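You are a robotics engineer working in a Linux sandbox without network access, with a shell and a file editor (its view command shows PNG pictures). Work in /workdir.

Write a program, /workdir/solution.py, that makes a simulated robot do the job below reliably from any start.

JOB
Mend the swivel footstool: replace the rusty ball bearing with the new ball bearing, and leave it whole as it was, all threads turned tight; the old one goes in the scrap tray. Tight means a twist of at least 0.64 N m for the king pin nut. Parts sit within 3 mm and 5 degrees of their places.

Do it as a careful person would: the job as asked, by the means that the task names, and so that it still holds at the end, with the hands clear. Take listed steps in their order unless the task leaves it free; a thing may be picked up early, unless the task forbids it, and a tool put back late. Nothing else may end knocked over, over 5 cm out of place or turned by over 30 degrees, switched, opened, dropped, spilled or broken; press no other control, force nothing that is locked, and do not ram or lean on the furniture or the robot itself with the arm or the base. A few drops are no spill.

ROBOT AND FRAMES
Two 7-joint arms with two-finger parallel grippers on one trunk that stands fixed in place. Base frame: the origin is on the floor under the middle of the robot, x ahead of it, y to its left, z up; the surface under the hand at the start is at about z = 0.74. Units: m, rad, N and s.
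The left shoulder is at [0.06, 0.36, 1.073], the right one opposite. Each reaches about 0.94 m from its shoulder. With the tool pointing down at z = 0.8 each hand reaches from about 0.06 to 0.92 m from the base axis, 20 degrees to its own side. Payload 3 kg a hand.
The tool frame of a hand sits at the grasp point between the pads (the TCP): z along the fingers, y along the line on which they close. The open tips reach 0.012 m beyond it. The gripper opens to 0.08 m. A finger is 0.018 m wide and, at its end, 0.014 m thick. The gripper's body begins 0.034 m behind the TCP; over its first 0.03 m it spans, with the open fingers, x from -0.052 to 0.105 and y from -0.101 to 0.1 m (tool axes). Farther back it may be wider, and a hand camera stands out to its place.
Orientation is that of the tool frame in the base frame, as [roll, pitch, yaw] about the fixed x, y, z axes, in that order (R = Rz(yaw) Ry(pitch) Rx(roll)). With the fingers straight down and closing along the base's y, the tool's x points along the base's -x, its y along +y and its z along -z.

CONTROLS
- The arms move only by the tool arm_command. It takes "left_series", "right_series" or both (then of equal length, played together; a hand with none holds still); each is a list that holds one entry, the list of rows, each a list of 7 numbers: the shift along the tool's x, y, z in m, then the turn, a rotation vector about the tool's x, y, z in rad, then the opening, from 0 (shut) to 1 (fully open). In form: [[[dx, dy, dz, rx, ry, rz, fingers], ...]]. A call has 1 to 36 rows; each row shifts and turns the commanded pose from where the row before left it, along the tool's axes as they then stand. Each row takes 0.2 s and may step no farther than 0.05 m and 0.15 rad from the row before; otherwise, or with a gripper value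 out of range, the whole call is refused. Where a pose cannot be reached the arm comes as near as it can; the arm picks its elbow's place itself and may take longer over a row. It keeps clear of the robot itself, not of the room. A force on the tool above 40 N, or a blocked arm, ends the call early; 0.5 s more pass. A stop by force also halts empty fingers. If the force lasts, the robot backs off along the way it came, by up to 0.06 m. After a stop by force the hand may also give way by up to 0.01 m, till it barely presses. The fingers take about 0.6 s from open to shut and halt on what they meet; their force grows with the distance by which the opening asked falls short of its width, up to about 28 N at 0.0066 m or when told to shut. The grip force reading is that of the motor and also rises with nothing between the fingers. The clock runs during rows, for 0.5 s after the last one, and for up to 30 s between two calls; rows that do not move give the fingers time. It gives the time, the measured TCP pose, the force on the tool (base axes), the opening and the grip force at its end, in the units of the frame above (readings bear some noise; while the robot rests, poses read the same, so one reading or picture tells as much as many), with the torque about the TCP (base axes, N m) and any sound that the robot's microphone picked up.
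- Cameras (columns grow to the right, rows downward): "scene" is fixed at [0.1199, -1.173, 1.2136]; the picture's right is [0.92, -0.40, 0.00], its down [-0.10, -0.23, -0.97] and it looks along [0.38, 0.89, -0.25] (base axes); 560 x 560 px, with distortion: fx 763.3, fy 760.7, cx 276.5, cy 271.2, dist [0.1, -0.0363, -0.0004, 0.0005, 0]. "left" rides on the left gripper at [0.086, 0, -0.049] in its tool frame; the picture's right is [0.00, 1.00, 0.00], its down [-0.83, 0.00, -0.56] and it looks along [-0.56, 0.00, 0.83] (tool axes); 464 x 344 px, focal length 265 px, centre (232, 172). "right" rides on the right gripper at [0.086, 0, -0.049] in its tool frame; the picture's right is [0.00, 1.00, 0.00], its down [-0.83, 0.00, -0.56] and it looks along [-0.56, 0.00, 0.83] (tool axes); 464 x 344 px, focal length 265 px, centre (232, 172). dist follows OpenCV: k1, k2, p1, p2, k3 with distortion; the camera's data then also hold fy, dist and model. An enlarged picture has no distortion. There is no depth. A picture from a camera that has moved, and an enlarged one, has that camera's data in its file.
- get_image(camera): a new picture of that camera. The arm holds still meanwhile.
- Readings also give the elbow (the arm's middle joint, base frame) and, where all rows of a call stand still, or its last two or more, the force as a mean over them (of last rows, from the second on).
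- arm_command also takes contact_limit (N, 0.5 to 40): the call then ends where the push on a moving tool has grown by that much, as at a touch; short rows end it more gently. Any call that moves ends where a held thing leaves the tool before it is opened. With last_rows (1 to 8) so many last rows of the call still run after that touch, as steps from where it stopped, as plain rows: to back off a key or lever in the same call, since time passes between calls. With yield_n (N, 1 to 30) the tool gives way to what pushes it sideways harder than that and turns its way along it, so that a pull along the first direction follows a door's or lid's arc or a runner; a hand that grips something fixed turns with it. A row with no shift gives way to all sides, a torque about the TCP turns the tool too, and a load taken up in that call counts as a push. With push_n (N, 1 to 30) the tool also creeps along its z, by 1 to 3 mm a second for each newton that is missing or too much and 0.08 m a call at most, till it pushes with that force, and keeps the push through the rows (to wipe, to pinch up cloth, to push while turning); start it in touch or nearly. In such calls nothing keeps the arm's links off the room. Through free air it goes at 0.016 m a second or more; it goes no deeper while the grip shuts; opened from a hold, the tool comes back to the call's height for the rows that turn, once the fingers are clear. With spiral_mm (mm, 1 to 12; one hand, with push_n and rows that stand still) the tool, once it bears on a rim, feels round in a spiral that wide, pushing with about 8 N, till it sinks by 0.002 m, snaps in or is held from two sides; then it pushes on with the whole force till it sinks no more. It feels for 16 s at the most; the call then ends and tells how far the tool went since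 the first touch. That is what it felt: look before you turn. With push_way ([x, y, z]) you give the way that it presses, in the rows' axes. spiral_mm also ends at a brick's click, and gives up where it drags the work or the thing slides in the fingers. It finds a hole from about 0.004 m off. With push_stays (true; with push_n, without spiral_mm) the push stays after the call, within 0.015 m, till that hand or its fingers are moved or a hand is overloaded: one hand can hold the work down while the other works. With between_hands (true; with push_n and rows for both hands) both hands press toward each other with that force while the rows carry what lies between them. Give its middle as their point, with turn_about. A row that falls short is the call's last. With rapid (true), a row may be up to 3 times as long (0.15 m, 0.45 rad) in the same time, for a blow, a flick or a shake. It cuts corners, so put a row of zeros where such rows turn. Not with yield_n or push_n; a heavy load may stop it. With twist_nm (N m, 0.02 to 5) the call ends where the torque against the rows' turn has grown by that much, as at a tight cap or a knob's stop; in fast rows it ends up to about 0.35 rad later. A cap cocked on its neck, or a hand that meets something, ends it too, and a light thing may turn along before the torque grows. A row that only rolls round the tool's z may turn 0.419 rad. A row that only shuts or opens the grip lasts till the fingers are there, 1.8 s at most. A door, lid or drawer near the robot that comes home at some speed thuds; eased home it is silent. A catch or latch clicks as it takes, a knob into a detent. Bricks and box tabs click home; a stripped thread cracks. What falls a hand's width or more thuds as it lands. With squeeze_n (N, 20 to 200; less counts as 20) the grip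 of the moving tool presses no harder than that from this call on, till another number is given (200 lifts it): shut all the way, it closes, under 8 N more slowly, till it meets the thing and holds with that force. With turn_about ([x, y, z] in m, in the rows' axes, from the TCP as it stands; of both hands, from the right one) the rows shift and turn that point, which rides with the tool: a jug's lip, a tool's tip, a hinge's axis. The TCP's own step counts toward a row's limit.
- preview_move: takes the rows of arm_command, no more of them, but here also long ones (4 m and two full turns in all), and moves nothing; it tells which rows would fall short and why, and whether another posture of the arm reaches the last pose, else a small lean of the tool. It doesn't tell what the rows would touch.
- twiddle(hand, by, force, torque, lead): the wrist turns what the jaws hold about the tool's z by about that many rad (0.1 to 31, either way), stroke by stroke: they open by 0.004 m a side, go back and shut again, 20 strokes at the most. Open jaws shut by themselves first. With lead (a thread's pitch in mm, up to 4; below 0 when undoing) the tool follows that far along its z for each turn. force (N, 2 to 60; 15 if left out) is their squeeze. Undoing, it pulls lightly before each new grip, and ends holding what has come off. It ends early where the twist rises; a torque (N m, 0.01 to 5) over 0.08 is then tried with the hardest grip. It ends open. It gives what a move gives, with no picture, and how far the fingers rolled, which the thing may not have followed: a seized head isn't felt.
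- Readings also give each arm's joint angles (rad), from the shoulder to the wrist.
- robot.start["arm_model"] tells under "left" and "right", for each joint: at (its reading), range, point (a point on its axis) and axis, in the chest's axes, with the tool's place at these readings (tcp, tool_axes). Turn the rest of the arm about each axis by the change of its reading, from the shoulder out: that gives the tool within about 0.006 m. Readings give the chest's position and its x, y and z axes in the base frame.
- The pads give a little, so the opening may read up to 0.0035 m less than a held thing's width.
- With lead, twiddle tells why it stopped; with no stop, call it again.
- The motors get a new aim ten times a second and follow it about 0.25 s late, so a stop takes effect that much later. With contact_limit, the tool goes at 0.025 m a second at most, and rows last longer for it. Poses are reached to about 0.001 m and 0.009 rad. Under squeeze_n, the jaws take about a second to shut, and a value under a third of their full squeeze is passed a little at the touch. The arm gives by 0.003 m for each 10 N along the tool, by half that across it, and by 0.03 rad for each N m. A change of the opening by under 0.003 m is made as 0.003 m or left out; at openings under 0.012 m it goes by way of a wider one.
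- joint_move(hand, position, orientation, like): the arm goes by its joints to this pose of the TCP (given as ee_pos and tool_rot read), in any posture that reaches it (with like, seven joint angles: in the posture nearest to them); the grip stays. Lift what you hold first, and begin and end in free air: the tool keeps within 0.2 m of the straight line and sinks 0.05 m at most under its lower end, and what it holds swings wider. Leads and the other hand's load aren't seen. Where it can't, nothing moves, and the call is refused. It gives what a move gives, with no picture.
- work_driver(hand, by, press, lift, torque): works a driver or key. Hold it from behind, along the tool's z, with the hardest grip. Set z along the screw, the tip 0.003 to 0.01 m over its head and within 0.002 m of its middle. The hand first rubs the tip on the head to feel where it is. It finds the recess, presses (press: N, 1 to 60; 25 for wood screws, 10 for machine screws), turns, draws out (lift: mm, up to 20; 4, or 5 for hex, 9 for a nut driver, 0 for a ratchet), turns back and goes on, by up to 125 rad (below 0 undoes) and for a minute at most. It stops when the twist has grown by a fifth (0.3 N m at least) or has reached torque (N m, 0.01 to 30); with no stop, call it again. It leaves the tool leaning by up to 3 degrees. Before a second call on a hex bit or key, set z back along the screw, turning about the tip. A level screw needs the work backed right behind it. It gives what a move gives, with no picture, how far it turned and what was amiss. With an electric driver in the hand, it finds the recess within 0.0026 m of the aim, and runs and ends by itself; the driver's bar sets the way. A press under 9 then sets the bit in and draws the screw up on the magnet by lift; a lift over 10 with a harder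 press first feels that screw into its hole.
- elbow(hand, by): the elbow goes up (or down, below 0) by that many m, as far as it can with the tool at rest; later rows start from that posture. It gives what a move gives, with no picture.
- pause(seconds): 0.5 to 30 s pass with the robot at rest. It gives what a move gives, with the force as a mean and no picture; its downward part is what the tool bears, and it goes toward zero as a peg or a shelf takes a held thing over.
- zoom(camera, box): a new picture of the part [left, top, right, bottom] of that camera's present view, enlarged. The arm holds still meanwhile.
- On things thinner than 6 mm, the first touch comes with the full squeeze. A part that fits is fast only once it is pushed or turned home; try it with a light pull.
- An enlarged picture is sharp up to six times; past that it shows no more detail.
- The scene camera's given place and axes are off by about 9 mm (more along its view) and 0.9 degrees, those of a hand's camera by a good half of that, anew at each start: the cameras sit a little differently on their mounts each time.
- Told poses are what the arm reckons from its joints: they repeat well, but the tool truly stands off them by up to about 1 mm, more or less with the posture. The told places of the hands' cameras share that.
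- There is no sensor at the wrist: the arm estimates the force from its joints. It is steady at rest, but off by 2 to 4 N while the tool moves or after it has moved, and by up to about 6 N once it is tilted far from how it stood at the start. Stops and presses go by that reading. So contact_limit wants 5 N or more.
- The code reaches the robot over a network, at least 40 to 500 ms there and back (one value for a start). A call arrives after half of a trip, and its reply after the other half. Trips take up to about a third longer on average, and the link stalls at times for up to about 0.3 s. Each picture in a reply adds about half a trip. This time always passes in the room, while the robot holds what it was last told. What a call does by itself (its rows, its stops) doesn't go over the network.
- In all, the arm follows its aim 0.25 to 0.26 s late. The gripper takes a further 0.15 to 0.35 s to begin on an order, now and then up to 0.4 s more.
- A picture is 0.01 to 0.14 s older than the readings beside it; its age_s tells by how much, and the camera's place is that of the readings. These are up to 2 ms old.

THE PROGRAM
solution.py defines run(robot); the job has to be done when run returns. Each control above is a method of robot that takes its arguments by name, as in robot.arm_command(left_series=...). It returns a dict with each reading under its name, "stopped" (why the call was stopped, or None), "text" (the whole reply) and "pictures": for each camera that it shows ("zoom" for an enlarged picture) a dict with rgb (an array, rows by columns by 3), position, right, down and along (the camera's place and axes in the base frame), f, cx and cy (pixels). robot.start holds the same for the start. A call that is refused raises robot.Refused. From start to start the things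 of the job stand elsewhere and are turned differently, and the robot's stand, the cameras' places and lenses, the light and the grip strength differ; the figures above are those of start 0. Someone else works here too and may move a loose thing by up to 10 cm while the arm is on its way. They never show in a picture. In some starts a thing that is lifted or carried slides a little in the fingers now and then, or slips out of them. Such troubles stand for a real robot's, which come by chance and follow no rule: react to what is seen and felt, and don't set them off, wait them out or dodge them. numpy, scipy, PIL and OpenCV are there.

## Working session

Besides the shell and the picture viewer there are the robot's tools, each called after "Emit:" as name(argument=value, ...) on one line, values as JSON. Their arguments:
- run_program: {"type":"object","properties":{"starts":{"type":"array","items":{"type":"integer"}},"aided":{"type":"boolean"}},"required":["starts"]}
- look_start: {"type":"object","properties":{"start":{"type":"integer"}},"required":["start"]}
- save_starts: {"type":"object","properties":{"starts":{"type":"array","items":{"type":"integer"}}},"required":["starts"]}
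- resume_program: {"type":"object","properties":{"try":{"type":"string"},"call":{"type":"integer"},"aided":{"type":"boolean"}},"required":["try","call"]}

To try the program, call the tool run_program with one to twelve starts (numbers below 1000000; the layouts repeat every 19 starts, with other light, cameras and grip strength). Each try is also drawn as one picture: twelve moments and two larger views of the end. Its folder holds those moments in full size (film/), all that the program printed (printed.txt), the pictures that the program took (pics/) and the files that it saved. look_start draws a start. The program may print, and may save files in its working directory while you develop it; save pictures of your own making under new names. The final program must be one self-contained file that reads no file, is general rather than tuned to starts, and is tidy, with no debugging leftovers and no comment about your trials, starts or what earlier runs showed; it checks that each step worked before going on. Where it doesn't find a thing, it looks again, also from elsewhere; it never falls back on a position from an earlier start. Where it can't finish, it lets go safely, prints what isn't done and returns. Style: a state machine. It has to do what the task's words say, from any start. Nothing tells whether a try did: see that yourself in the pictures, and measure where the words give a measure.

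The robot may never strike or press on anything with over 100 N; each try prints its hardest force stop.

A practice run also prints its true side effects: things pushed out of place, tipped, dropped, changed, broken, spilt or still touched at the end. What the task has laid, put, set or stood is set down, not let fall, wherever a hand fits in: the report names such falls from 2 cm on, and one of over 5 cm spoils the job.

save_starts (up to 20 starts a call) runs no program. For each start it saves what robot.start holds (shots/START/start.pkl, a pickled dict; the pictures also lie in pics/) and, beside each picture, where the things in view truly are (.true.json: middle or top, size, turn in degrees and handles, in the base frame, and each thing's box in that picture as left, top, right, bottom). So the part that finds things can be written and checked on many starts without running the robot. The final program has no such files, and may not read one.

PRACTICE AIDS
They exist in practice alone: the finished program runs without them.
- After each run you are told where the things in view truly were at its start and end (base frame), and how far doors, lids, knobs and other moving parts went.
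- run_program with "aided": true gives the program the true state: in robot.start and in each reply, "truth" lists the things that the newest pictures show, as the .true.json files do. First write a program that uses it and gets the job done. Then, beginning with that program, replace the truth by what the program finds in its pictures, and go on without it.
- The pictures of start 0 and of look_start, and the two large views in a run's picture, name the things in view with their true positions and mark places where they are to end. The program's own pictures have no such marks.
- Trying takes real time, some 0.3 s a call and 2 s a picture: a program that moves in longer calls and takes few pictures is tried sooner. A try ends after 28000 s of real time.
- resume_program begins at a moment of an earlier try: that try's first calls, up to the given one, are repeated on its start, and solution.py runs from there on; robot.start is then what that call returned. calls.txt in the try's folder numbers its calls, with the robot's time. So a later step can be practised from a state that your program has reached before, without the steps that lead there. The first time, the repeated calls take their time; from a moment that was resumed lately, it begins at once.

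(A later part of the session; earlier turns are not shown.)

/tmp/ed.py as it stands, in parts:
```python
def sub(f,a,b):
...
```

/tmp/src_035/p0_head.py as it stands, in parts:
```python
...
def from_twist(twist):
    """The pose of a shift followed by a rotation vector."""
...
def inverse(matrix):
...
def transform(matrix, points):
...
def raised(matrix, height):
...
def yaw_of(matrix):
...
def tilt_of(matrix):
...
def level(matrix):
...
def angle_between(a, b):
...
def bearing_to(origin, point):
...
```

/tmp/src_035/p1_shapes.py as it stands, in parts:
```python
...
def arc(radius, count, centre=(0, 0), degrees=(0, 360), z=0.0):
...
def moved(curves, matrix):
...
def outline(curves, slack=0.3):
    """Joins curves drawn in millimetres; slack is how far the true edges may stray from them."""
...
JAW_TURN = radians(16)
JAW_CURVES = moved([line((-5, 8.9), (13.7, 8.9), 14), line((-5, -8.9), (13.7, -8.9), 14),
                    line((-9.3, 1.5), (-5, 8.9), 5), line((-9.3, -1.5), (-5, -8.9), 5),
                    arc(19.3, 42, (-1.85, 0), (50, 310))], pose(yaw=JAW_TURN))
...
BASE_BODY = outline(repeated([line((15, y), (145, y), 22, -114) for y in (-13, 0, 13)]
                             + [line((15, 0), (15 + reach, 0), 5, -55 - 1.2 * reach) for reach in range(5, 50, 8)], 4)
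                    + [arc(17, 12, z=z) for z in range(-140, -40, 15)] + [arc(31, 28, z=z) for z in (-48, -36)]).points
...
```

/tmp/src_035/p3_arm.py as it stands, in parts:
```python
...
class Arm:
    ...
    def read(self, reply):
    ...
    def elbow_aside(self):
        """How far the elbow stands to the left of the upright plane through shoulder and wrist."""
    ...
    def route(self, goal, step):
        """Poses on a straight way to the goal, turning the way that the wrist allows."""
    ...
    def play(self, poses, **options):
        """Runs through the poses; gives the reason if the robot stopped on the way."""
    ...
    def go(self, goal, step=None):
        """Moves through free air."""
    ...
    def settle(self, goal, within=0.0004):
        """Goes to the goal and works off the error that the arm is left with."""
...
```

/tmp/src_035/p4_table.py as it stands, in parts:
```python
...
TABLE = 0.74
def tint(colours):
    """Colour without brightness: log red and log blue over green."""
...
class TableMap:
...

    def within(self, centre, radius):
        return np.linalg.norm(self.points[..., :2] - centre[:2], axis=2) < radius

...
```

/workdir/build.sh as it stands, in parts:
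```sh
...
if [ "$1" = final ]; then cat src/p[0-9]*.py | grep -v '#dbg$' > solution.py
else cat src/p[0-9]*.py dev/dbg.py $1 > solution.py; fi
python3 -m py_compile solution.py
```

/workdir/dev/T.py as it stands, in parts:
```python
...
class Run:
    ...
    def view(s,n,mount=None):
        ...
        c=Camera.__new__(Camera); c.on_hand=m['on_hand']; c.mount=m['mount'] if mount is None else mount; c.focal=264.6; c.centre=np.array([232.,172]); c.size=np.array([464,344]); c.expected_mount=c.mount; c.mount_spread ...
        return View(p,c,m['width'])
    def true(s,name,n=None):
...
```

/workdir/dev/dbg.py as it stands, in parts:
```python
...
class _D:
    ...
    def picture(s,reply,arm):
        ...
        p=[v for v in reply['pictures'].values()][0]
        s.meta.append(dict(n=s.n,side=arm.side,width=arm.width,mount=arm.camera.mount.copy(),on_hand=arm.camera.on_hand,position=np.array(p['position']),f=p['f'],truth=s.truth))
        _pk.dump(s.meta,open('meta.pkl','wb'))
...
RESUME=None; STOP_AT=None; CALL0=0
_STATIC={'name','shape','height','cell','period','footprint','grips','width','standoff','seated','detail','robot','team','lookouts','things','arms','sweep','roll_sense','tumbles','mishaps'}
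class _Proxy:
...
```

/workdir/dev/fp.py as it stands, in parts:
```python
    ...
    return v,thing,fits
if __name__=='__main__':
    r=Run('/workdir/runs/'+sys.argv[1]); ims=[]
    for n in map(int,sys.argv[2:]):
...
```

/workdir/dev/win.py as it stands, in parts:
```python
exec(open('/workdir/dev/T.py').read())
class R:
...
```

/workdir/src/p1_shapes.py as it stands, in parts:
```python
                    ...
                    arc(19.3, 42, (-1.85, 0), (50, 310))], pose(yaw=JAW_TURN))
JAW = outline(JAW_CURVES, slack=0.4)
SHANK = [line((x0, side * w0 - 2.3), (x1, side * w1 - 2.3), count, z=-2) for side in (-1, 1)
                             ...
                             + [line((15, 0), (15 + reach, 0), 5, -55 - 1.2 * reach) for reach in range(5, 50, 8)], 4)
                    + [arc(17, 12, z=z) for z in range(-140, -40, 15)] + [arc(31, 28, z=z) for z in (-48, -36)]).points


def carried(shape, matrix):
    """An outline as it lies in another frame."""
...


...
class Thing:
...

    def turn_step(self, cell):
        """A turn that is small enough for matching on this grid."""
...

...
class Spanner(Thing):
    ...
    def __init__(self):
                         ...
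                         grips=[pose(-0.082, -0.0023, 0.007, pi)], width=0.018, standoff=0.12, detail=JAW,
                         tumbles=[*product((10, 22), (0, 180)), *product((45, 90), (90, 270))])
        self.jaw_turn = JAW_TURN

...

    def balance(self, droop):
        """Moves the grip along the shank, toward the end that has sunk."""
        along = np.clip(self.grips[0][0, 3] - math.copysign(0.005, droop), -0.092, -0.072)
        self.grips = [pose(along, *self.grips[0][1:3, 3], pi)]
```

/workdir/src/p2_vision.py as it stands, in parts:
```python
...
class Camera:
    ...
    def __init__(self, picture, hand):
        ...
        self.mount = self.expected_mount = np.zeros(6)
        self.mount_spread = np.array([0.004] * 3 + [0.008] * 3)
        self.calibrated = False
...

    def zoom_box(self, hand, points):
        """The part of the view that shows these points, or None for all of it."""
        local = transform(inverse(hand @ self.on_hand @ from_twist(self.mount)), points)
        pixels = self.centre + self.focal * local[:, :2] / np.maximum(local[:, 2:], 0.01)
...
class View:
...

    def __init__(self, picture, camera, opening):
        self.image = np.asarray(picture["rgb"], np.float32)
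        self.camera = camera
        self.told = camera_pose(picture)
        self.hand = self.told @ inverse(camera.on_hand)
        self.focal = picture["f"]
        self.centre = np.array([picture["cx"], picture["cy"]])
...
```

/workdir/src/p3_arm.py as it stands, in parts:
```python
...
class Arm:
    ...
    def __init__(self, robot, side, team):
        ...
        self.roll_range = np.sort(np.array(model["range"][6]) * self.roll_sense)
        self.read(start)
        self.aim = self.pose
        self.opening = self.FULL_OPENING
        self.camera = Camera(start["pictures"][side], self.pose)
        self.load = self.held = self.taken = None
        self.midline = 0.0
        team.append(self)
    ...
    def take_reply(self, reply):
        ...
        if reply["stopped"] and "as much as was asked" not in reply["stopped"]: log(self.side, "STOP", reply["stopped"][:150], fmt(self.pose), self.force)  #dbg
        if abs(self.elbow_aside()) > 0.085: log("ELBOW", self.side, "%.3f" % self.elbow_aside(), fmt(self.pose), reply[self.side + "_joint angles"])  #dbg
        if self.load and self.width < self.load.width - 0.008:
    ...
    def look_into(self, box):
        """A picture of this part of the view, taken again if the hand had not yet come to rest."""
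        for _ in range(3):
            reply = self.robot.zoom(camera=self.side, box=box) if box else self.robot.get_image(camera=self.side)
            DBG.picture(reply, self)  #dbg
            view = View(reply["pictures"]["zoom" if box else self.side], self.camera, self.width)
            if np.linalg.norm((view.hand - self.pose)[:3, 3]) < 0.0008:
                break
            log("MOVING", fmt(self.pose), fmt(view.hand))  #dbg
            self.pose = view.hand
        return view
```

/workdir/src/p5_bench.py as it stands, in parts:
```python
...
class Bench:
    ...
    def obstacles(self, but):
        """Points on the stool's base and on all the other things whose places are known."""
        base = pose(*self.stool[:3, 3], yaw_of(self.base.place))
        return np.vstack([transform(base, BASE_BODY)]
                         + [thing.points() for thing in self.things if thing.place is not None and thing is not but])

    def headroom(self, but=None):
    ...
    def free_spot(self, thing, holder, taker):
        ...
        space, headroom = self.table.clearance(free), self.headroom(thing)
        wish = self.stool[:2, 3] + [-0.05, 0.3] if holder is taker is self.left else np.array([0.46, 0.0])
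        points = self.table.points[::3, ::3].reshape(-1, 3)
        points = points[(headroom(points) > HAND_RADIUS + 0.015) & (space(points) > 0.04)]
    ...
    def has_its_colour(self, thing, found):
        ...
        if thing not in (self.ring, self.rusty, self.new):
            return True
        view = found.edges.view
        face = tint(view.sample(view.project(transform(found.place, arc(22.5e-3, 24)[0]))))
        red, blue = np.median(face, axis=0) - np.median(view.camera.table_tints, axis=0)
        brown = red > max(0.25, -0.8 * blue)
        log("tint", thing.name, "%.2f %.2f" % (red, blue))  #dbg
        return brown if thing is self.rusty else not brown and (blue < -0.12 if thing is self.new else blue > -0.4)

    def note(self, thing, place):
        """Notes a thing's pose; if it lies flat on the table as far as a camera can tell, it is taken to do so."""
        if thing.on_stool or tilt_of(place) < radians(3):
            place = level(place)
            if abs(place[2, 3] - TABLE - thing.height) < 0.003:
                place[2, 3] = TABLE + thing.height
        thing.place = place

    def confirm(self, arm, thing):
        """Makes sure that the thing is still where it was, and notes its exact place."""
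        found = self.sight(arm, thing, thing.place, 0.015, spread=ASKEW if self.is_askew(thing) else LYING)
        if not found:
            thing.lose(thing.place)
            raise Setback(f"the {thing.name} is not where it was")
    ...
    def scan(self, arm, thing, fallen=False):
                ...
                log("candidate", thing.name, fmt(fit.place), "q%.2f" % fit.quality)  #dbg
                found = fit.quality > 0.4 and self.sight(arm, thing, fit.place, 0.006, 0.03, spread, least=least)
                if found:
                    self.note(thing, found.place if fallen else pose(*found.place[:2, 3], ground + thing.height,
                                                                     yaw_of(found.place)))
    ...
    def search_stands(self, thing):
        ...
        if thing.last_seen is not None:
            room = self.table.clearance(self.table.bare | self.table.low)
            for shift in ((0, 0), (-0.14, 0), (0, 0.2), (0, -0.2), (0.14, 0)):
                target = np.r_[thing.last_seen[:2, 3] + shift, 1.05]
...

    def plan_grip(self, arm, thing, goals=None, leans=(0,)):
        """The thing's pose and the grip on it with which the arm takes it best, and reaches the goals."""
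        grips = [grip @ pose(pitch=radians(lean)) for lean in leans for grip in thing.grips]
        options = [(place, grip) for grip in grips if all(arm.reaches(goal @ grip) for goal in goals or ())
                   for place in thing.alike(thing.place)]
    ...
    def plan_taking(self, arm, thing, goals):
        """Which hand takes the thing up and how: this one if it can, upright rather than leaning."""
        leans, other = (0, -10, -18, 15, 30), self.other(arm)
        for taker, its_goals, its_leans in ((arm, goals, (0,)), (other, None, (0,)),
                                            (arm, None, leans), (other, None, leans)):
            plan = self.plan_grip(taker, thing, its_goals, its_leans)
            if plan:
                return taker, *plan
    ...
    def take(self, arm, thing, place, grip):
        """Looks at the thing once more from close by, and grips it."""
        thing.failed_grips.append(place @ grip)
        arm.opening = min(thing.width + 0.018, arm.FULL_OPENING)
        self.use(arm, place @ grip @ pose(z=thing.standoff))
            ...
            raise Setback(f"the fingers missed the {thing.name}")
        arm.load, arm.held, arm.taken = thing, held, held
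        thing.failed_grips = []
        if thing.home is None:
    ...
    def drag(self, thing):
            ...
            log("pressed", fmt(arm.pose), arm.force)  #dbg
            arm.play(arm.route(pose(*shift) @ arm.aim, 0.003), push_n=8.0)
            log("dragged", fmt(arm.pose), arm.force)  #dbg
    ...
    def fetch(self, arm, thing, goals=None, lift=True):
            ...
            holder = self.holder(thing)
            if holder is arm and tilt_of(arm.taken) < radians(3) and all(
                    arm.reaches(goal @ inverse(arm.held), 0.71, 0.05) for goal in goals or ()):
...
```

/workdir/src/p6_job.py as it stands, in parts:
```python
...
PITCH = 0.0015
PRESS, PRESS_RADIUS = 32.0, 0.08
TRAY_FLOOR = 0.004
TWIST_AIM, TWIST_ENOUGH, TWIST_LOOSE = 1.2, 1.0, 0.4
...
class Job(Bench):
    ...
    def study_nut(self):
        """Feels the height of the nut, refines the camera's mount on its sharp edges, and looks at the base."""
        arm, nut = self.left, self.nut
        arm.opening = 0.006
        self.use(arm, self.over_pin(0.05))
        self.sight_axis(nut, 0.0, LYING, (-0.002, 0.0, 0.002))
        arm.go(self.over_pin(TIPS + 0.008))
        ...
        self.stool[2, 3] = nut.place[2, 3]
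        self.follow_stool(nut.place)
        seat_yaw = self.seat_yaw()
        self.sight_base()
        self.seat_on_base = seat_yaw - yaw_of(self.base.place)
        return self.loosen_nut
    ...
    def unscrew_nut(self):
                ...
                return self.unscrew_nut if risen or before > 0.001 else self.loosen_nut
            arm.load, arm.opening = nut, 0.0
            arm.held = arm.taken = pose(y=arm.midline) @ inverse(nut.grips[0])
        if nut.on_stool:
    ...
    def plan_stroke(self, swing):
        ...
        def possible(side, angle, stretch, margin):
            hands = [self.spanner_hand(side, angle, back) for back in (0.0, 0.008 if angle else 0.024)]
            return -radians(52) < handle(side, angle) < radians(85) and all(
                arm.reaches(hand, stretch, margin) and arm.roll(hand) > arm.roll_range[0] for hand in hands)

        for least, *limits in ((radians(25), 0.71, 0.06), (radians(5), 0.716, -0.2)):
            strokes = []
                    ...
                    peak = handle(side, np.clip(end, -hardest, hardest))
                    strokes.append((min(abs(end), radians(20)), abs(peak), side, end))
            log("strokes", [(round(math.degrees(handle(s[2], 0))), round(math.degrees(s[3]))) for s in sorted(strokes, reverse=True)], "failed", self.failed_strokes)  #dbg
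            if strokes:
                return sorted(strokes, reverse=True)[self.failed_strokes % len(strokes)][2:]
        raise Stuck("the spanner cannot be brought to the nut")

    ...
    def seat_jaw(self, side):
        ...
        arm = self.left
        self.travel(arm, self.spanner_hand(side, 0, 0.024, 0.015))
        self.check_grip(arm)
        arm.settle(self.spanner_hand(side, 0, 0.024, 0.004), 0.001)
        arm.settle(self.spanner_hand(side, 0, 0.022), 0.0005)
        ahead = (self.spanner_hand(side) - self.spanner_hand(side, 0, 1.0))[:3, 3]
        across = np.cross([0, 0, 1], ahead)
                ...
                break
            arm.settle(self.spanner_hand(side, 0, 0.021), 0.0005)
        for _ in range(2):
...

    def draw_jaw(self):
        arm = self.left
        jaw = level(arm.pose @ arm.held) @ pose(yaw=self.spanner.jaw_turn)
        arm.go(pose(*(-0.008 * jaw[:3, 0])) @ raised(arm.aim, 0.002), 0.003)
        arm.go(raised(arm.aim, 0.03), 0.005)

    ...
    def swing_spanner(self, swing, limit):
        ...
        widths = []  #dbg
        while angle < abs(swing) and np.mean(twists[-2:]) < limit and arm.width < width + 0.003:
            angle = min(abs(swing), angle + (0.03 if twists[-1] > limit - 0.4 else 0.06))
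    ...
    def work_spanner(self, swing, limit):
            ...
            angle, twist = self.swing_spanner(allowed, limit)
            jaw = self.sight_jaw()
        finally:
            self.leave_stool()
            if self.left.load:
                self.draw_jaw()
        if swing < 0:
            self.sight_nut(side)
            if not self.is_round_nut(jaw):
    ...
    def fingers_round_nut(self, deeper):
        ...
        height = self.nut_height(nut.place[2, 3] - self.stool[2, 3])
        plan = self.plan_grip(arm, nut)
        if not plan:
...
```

View /tmp/a.png

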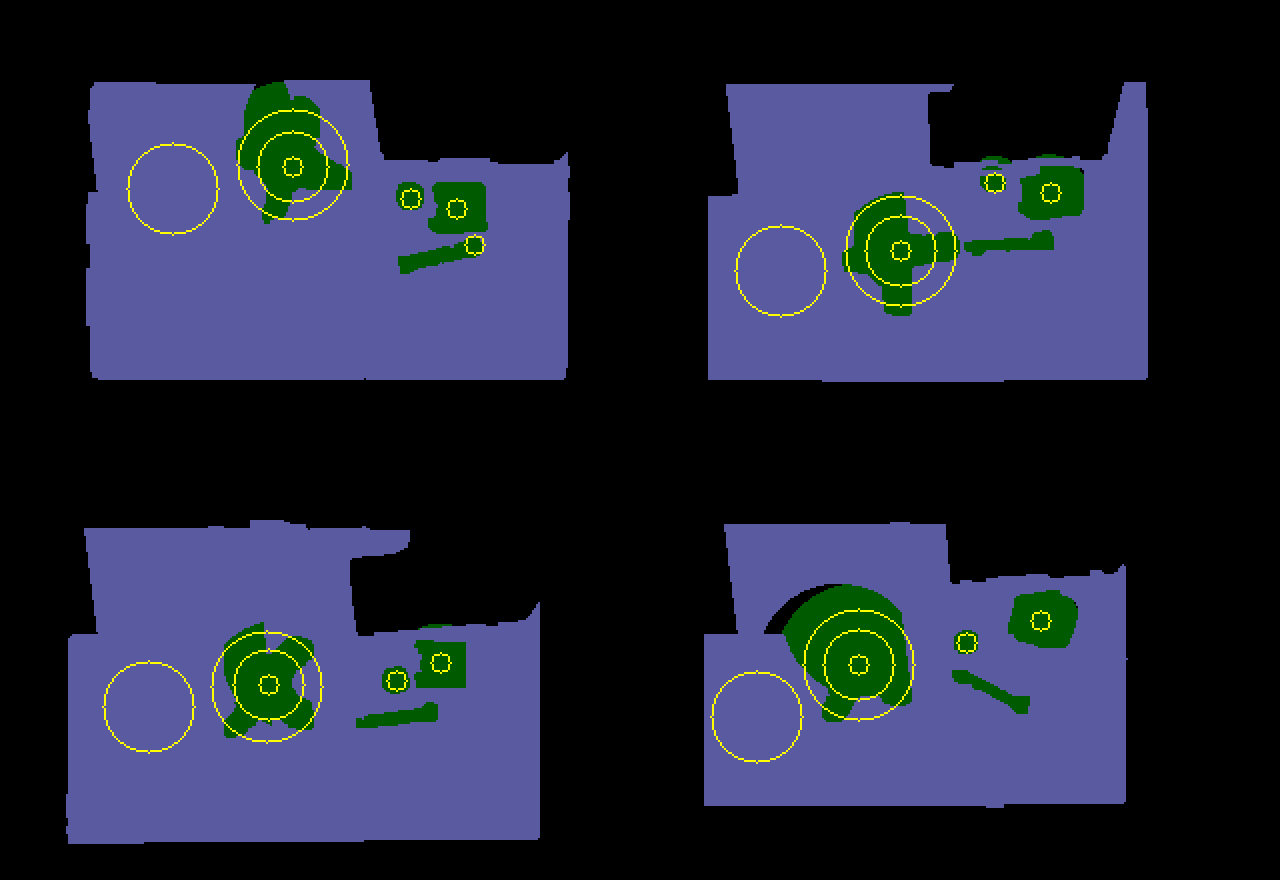

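```bash
cd /workdir && python3 - <<'EOF'
exec(open('dev/ed.py').read())
# 1: views go by the arm's reading
sub(2,'''    def __init__(self, picture, camera, opening):
        self.image = np.asarray(picture["rgb"], np.float32)
        self.camera = camera
        self.told = camera_pose(picture)
        self.hand = self.told @ inverse(camera.on_hand)
''','''    def __init__(self, picture, camera, hand, opening):
        self.image = np.asarray(picture["rgb"], np.float32)
        self.camera, self.hand, self.told = camera, hand, hand @ camera.on_hand
''')
sub(2,'''        self.mount_spread = np.array([0.004] * 3 + [0.008] * 3)''','''        self.mount_spread = np.array([0.004, 0.004] + [0.008] * 4)''')
sub(2,'''    def zoom_box(self, hand, points):''','''    def place(self):
        """Where it truly sits on the hand."""
        return self.on_hand @ from_twist(self.mount)

    def zoom_box(self, hand, points):''')
sub(2,'''inverse(hand @ self.on_hand @ from_twist(self.mount))''','''inverse(hand @ self.place())''')
sub(3,'''        self.read(start)
''','''        self.read(robot.pause(seconds=0.5))
''')
sub(3,'''Camera(start["pictures"][side], self.pose)
        self.load = self.held = self.taken = None
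''','''Camera(robot.get_image(camera=side)["pictures"][side], self.pose)
        self.load = self.held = None
        self.makeshift = False
''')
sub(3,'''        """A picture of this part of the view, taken again if the hand had not yet come to rest."""
        for _ in range(3):
            reply = self.robot.zoom(camera=self.side, box=box) if box else self.robot.get_image(camera=self.side)
            DBG.picture(reply, self)  #dbg
            view = View(reply["pictures"]["zoom" if box else self.side], self.camera, self.width)
            if np.linalg.norm((view.hand - self.pose)[:3, 3]) < 0.0008:
                break
            log("MOVING", fmt(self.pose), fmt(view.hand))  #dbg
            self.pose = view.hand
        return view
''','''        reply = self.robot.zoom(camera=self.side, box=box) if box else self.robot.get_image(camera=self.side)
        DBG.picture(reply, self)  #dbg
        return View(reply["pictures"]["zoom" if box else self.side], self.camera, self.pose, self.width)
''')
sub(3,'''        if abs(self.elbow_aside()) > 0.085:''','''        if "sound" in reply["text"].lower() or "hear" in reply["text"].lower(): log("SOUND", [l for l in reply["text"].splitlines() if "sound" in l.lower() or "hear" in l.lower()])  #dbg
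        if abs(self.elbow_aside()) > 0.17:''')
# 5: the jaw in view
sub(1,'''JAW = outline(JAW_CURVES, slack=0.4)''','''JAW = outline(JAW_CURVES + moved([arc(19.3, 20, (-1.85, 0), (115, 215))], pose(yaw=JAW_TURN)), slack=0.4)''')
sub(1,'''    def balance(self, droop):
        """Moves the grip along the shank, toward the end that has sunk."""
        along = np.clip(self.grips[0][0, 3] - math.copysign(0.005, droop), -0.092, -0.072)
        self.grips = [pose(along, *self.grips[0][1:3, 3], pi)]
''','''    def makeshift_grips(self):
        grips = super().makeshift_grips()
        return grips + [self.grips[0] @ pose(yaw=pi) @ inverse(self.grips[0]) @ grip for grip in grips]

    def hold_at(self, along):
        self.grips = [pose(np.clip(along, -0.09, -0.072), *self.grips[0][1:3, 3], pi)]

    def balance(self, droop):
        """Moves the grip along the shank, toward the end that has sunk."""
        self.hold_at(self.grips[0][0, 3] - math.copysign(0.005, droop))

    def on_edge(self, middle, yaw):
        """Its pose when it stands on edge, with its middle over this point."""
        return pose(*middle[:2], middle[2], yaw - pi / 2, pi / 2) @ pose(yaw=pi / 2) @ pose(0.092)
''')
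sub(1,'''tumbles=[*product((10, 22), (0, 180)), *product((45, 90), (90, 270))])''','''tumbles=[*product((10, 22), (0, 180)), *product((30, 55), (90, 270))])''')
sub(1,'''    def turn_step(self, cell):''','''    def makeshift_grips(self):
        """Grips that serve to bring it out of a tight spot."""
        return [grip @ pose(pitch=radians(lean)) for lean in (0, -10, -18, 15, 30) for grip in self.grips]

    def turn_step(self, cell):''')
sub(1,'''def carried(shape, matrix):''','''SEAT_BODY = outline([arc(radius, radius // 2) for radius in range(20, 110, 15)]).points


def carried(shape, matrix):''')
sub(1,'''for z in (-48, -36)]).points


SEAT_BODY''','''for z in (-48, -36)]).points
SEAT_BODY''')
sub(5,'''    def plan_grip(self, arm, thing, goals=None, leans=(0,)):
        """The thing's pose and the grip on it with which the arm takes it best, and reaches the goals."""
        grips = [grip @ pose(pitch=radians(lean)) for lean in leans for grip in thing.grips]
''','''    def plan_grip(self, arm, thing, grips, goals=None):
        """The thing's pose and the one of these grips with which the arm takes it best, and reaches the goals."""
''')
sub(5,'''        """Which hand takes the thing up and how: this one if it can, upright rather than leaning."""
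        leans, other = (0, -10, -18, 15, 30), self.other(arm)
        for taker, its_goals, its_leans in ((arm, goals, (0,)), (other, None, (0,)),
                                            (arm, None, leans), (other, None, leans)):
            plan = self.plan_grip(taker, thing, its_goals, its_leans)
''','''        """Which hand takes the thing up and how: this one if it can, with a proper grip rather than a makeshift."""
        for grips, taker in product((thing.grips, thing.makeshift_grips()), (arm, self.other(arm))):
            plan = self.plan_grip(taker, thing, grips, goals if taker is arm and grips is thing.grips else None)
''')
sub(5,'''        arm.load, arm.held, arm.taken = thing, held, held
''','''        arm.load, arm.held, arm.makeshift = thing, held, makeshift
''')
sub(5,'''        thing.failed_grips.append(place @ grip)
''','''        makeshift = all(angle_between(grip, proper) > 0.01 for proper in thing.grips)
        thing.failed_grips.append(place @ grip)
''')
sub(5,'''            if holder is arm and tilt_of(arm.taken) < radians(3) and all(''','''            if holder is arm and not arm.makeshift and all(''')
sub(6,'''            arm.load, arm.opening = nut, 0.0
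            arm.held = arm.taken = pose''','''            arm.load, arm.opening, arm.makeshift = nut, 0.0, False
            arm.held = pose''')
sub(6,'''self.plan_grip(arm, nut)''','''self.plan_grip(arm, nut, nut.grips)''')
sub(5,'''        base = pose(*self.stool[:3, 3], yaw_of(self.base.place))
        return np.vstack([transform(base, BASE_BODY)]
                         + [thing.points() for thing in self.things if thing.place is not None and thing is not but])
''','''        others = [thing for thing in self.things if thing.place is not None and thing is not but]
        return np.vstack([transform(pose(*self.stool[:3, 3], yaw_of(self.base.place)), BASE_BODY),
                          *(transform(thing.place, SEAT_BODY) for thing in others if thing is self.seat),
                          *(thing.points() for thing in others)])
''')
sub(5,'''        wish = self.stool[:2, 3] + [-0.05, 0.3] if holder is taker is self.left else np.array([0.46, 0.0])
''','''        aside = (-0.25, 0.3) if thing is self.seat else (-0.12, 0.18)
        wish = self.stool[:2, 3] + aside if holder is taker is self.left else np.array([0.46, 0.0])
''')
# 4: fallen things
sub(5,'''                found = fit.quality > 0.4 and self.sight(arm, thing, fit.place, 0.006, 0.03, spread, least=least)
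                if found:
''','''                found = fit.quality > 0.35 and self.sight(arm, thing, fit.place, 0.006, 0.03, spread, least=least)
                if found and (spread is ROUGHLY or self.can_rest(thing, found.place)):
''')
sub(5,'''                    return True
        return False

    def search_stands''','''                    return True
        return fallen and thing is self.spanner and self.scan_edgewise(tiles[0][0])

    def can_rest(self, thing, place):
        """Tells whether a pose lies over open table, and not below it."""
        points = transform(place, thing.shape.points)
        return points[:, 2].min() > TABLE - 0.008 and self.table.room()(points.mean(0)) > 0.02

    def scan_edgewise(self, view):
        """Looks for the spanner standing on edge, when it shows as a mere streak of its length."""
        for points in self.table.streaks(view):
            corners = cv2.boxPoints(cv2.minAreaRect(points[:, :2].astype(np.float32)))
            across, along = sorted(corners[[0, 2]] - corners[1], key=np.linalg.norm)
            if 0.2 < np.linalg.norm(along) < 0.25 and np.linalg.norm(across) < 0.042:
                middle = view.at_height(points.mean(0), TABLE + 0.018)
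                self.spanner.place = self.spanner.on_edge(middle, bearing_to((0, 0), along))
                log("edgewise", fmt(self.spanner.place), middle * 1000, np.linalg.norm(along), np.linalg.norm(across), DBG.true("spanner"))  #dbg
                return True
        return False

    def search_stands''')
sub(5,'''            room = self.table.clearance(self.table.bare | self.table.low)
''','''            room = self.table.room()
''')
sub(4,'''    def within(self, centre, radius):''','''    def streaks(self, view):
        """The thin things that this view shows on open table, each as the points that it covers."""
        image = view.image.astype(np.uint8)
        ground = cv2.medianBlur(image, 41)
        pixels = view.project(self.points)
        contrast = view.sample(pixels, cv2.dilate(cv2.absdiff(image, ground), np.ones((5, 5)))).max(2)
        count, patches = cv2.connectedComponents((view.in_sight(pixels) & (contrast > 30)).astype(np.uint8))
        off_colour = tint(view.sample(pixels, ground)) - np.median(view.camera.table_tints, axis=0)
        open_table = (self.bare | self.low) & (np.linalg.norm(off_colour, axis=2) < 0.15)
        masks = (patches == patch for patch in range(1, count))
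        return [self.points[mask] for mask in masks if open_table[mask].mean() > 0.9]

    def within(self, centre, radius):''')
open('src/p4_table.py','a').write('''    def room(self):
        return self.clearance(self.bare | self.low)

''')
sub(5,'''arm.play(arm.route(pose(*shift) @ arm.aim, 0.003), push_n=8.0)''','''arm.play(arm.route(pose(*shift) @ arm.aim, 0.003), push_n=8.0, contact_limit=20.0)''')
# 2, 3: the spanner
sub(6,'''PRESS, PRESS_RADIUS = 32.0, 0.08
''','''PRESS, PRESS_RADIUS = 34.0, 0.08
JAW_CLEAR = 0.022
''')
sub(6,'''        self.follow_stool(nut.place)
        seat_yaw = self.seat_yaw()
''','''        self.follow_stool(nut.place)
        self.spanner.hold_at(max(self.spanner.grips[0][0, 3], arm.camera.place()[0, 3] - 0.005))
        seat_yaw = self.seat_yaw()
''')
sub(6,'''        """Feels the height of the nut, refines the camera's mount on its sharp edges, and looks at the base."""
''','''        """Feels the height of the nut, refines the camera's mount on its sharp edges, and looks at the base.

        The mount also tells how near to its jaw the spanner must be held for the camera to see it.
        """
''')
sub(6,'''            hands = [self.spanner_hand(side, angle, back) for back in (0.0, 0.008 if angle else 0.024)]
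''','''            hands = [self.spanner_hand(side, angle, back) for back in (0.0, JAW_CLEAR)]
''')
sub(6,'''        for least, *limits in ((radians(25), 0.71, 0.06), (radians(5), 0.716, -0.2)):''','''        for least, *limits in ((radians(12), 0.71, -0.12), (radians(5), 0.716, -0.2)):''')
sub(6,'''                    strokes.append((min(abs(end), radians(20)), abs(peak), side, end))
            log("strokes", [(round(math.degrees(handle(s[2], 0))), round(math.degrees(s[3]))) for s in sorted(strokes, reverse=True)], "failed", self.failed_strokes)  #dbg
            if strokes:
                return sorted(strokes, reverse=True)[self.failed_strokes % len(strokes)][2:]
''','''                    strokes.append((min(abs(end), radians(20)) * (1 + 0.6 * abs(math.sin(peak))), side, end))
            log("strokes", [(round(math.degrees(handle(s[1], 0))), round(math.degrees(s[2]))) for s in sorted(strokes, reverse=True)], "failed", self.failed_strokes)  #dbg
            if strokes:
                return sorted(strokes, reverse=True)[self.failed_strokes % len(strokes)][1:]
''')
sub(6,'''        self.travel(arm, self.spanner_hand(side, 0, 0.024, 0.015))
        self.check_grip(arm)
        arm.settle(self.spanner_hand(side, 0, 0.024, 0.004), 0.001)
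        arm.settle(self.spanner_hand(side, 0, 0.022), 0.0005)
''','''        self.travel(arm, self.spanner_hand(side, 0, JAW_CLEAR + 0.002, 0.015))
        self.check_grip(arm)
        arm.settle(self.spanner_hand(side, 0, JAW_CLEAR + 0.002, 0.004), 0.001)
        arm.settle(self.spanner_hand(side, 0, JAW_CLEAR), 0.0005)
''')
sub(6,'''arm.settle(self.spanner_hand(side, 0, 0.021), 0.0005)''','''arm.settle(self.spanner_hand(side, 0, JAW_CLEAR), 0.0005)''')
sub(6,'''    def draw_jaw(self):
        arm = self.left
        jaw = level(arm.pose @ arm.held) @ pose(yaw=self.spanner.jaw_turn)
        arm.go(pose(*(-0.008 * jaw[:3, 0])) @ raised(arm.aim, 0.002), 0.003)
''','''    def follow_jaw(self, jaw):
        """Notes how far the stool has slid with the jaw, while an arm of its cross stayed under the right hand."""
        pressed = self.right.pose[:3, 3]
        turn = bearing_to(jaw[:3, 3], pressed) - bearing_to(self.stool[:3, 3], pressed)
        log("slid", 1000 * (jaw - self.stool)[:2, 3])  #dbg
        self.cross.place = self.cross.place @ pose(yaw=turn)
        self.follow_stool(jaw)

    def draw_jaw(self):
        """Draws the jaw right off the nut before lifting it, since it would bind if it tilted."""
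        arm = self.left
        jaw = level(arm.pose @ arm.held) @ pose(yaw=self.spanner.jaw_turn)
        arm.go(pose(*(-JAW_CLEAR * jaw[:3, 0])) @ arm.aim, 0.003)
''')
sub(6,'''            jaw = self.sight_jaw()
        finally:
            self.leave_stool()
            if self.left.load:
                self.draw_jaw()
''','''            jaw = self.sight_jaw()
            self.follow_jaw(jaw)
        finally:
            if self.left.load:
                self.draw_jaw()
        self.leave_stool()
''')
sub(6,'''arm.width < width + 0.003:''','''arm.width < width + 0.0015:''')
s=open('dev/dbg.py').read().replace("on_hand=arm.camera.on_hand,","on_hand=arm.camera.on_hand,hand=arm.pose,tints=list(arm.camera.table_tints),").replace("'sweep',","'sweep','mishaps',")
open('dev/dbg.py','w').write(s)
s=open('dev/T.py').read().replace("return View(p,c,m['width'])","c.table_tints=m.get('tints',[])\n        return View(p,c,m.get('hand',camera_pose(p)@inverse(c.on_hand)),m['width'])")
open('dev/T.py','w').write(s)
EOF
tail -22 src/p4_table.py; ./build.sh
cat > /tmp/t1.py <<'EOF'
exec(open('/workdir/dev/fp.py').read().split("if __name__")[0])
class D2:
    def true(s,n): return ''
DBG=D2(); log=lambda *a:print('   ',*a)
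for name,ns in (('032_start20',(108,113,118,123,128,133,138,143,148,153,158,163,168,173,178,183,188)),('035_start27',(150,178,182,223,228,233,236,239,241))):
    r=Run('/workdir/runs/'+name); j=job(1)
    st=sorted(glob.glob(r.d+'/state_*.pkl'),key=lambda s:int(s.split('_')[-1][:-4]))[7]
    class U(pickle.Unpickler):
        def persistent_load(s,k): return k
    d=U(open(st,'rb')).load()[1]
    for n in ns:
        v=r.view(n); j.table.add(v); j.table.bare=d['table']['bare'].copy(); j.table.low=d['table']['low']
        t0=time.time(); print(name,n,j.scan_edgewise(v),'%.2f'%(time.time()-t0),[np.round(1000*np.array(sorted(cv2.minAreaRect(p[:,:2].astype(np.float32))[1]))).tolist() for p in j.table.streaks(v) if len(p)>40])
        if j.spanner.place is not None: P=j.spanner.points(); print('      ',P.min(0),P.max(0)); j.spanner.place=None
EOF
python3 /tmp/t1.py
```

```text
    def within(self, centre, radius):
        return np.linalg.norm(self.points[..., :2] - centre[:2], axis=2) < radius

    def under(self, thing, margin=0.0):
        return np.any([self.within(transform(thing.place, (x, 0, 0)), radius + margin)
                       for x, radius in thing.footprint], axis=0)

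    def clearance(self, free):
        """A function that gives the distance from points to the nearest cell that is not free."""
        distances = cv2.distanceTransform(free.astype(np.uint8), cv2.DIST_L2, 5) * self.CELL

        def at(points):
            cells = np.round((np.asarray(points)[..., :2] - self.points[0, 0, :2]) / self.CELL).astype(int)
            cells = np.clip(cells, 0, np.array(free.shape) - 1)
            return distances[cells[..., 0], cells[..., 1]]
        return at


    def room(self):
        return self.clearance(self.bare | self.low)
Traceback (most recent call last):
  File "/tmp/t1.py", line 1, in <module>
    exec(open('/workdir/dev/fp.py').read().split("if __name__")[0])
    ~~~~^^^^^^^^^^^^^^^^^^^^^^^^^^^^^^^^^^^^^^^^^^^^^^^^^^^^^^^^^^^
  File "<string>", line 1
    exec(open('/workdir/dev/win.py').read().split("
                                                  ^
SyntaxError: unterminated string literal (detected at line 1)
```

```bash
cd /workdir && python3 - <<'EOF'
exec(open('dev/ed.py').read())
sub(4,'''        return at


    def room(self):
        return self.clearance(self.bare | self.low)
''','''        return at

    def room(self):
        return self.clearance(self.bare | self.low)

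''')
s=open('dev/win.py').read(); a,b=s.split("if __name__=='__main__':\n")
open('dev/J.py','w').write(a); open('dev/win.py','w').write("exec(open('/workdir/dev/J.py').read())\nif 1:\n"+b)
s=open('dev/fp.py').read().split('\n',1)[1]; open('dev/fp.py','w').write("exec(open('/workdir/dev/J.py').read())\n"+s)
EOF
tail -c 80 src/p4_table.py | od -c | tail -3
sed -i "1s#.*#exec(open('/workdir/dev/J.py').read())#" /tmp/t1.py; python3 /tmp/t1.py
```

```text
0000060   e   a   r   a   n   c   e   (   s   e   l   f   .   b   a   r
0000100   e       |       s   e   l   f   .   l   o   w   )  \n  \n  \n
0000120
    edgewise (333.7 29.0 758.0 | 168.4° tilt 90.0) [423.797  10.409 758.   ] 0.23334123 0.026502963 
032_start20 108 True 0.05 [[27.0, 233.0]]
       [ 0.32  -0.007  0.738] [0.529 0.032 0.777]
    edgewise (339.8 25.9 758.0 | 168.4° tilt 90.0) [429.968   7.44  758.   ] 0.23636054 0.038430557 
032_start20 113 True 0.04 [[38.0, 236.0], [31.0, 64.0]]
       [ 0.326 -0.01   0.738] [0.535 0.029 0.777]
032_start20 118 False 0.03 [[33.0, 171.0]]
032_start20 123 False 0.04 [[47.0, 233.0]]
032_start20 128 False 0.04 [[40.0, 174.0]]
    edgewise (333.4 29.2 758.0 | 170.1° tilt 90.0) [424.03   13.384 758.   ] 0.22938903 0.037923686 
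032_start20 133 True 0.05 [[38.0, 229.0]]
       [ 0.319 -0.001  0.738] [0.53  0.032 0.777]
032_start20 138 False 0.04 [[32.0, 99.0]]
    edgewise (325.9 35.7 758.0 | 169.1° tilt 90.0) [416.275  18.286 758.   ] 0.22057377 0.0390914 
032_start20 143 True 0.03 [[39.0, 221.0], [21.0, 97.0]]
       [0.312 0.002 0.738] [0.522 0.038 0.777]
032_start20 148 False 0.03 [[45.0, 95.0], [28.0, 42.0], [35.0, 39.0], [32.0, 42.0], [45.0, 115.0]]
032_start20 153 False 0.05 [[54.0, 228.0]]
032_start20 158 False 0.04 [[38.0, 129.0]]
032_start20 163 False 0.03 []
032_start20 168 False 0.04 [[39.0, 42.0], [35.0, 55.0]]
032_start20 173 False 0.04 [[44.0, 229.0]]
032_start20 178 False 0.04 [[41.0, 129.0]]
032_start20 183 False 0.04 [[42.0, 231.0]]
032_start20 188 False 0.03 [[32.0, 128.0], [32.0, 35.0]]
035_start27 150 False 0.03 []
035_start27 178 False 0.04 [[26.0, 136.0]]
035_start27 182 False 0.04 [[38.0, 40.0], [29.0, 63.0], [85.0, 105.0], [40.0, 40.0], [60.0, 63.0], [45.0, 59.0]]
035_start27 223 False 0.04 []
035_start27 228 False 0.03 []
035_start27 233 False 0.04 [[45.0, 116.0], [47.0, 117.0]]
035_start27 236 False 0.04 []
035_start27 239 False 0.04 []
035_start27 241 False 0.03 [[37.0, 74.0]]
```

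```bash
cd /workdir && sed -i 's/np.linalg.norm(across) < 0.042/np.linalg.norm(across) < 0.055/' src/p5_bench.py && ./build.sh final && python3 dev/lint.py | grep -v "unused local"; ./build.sh
```

```text
unused globals {'run'}
unused methods set() unused attrs set()
unknown attrs {'WRIST_BEHIND', 'FULL_OPENING', 'TOOL_AXES', 'CELL', 'WRIST_ASIDE'}
long []
```

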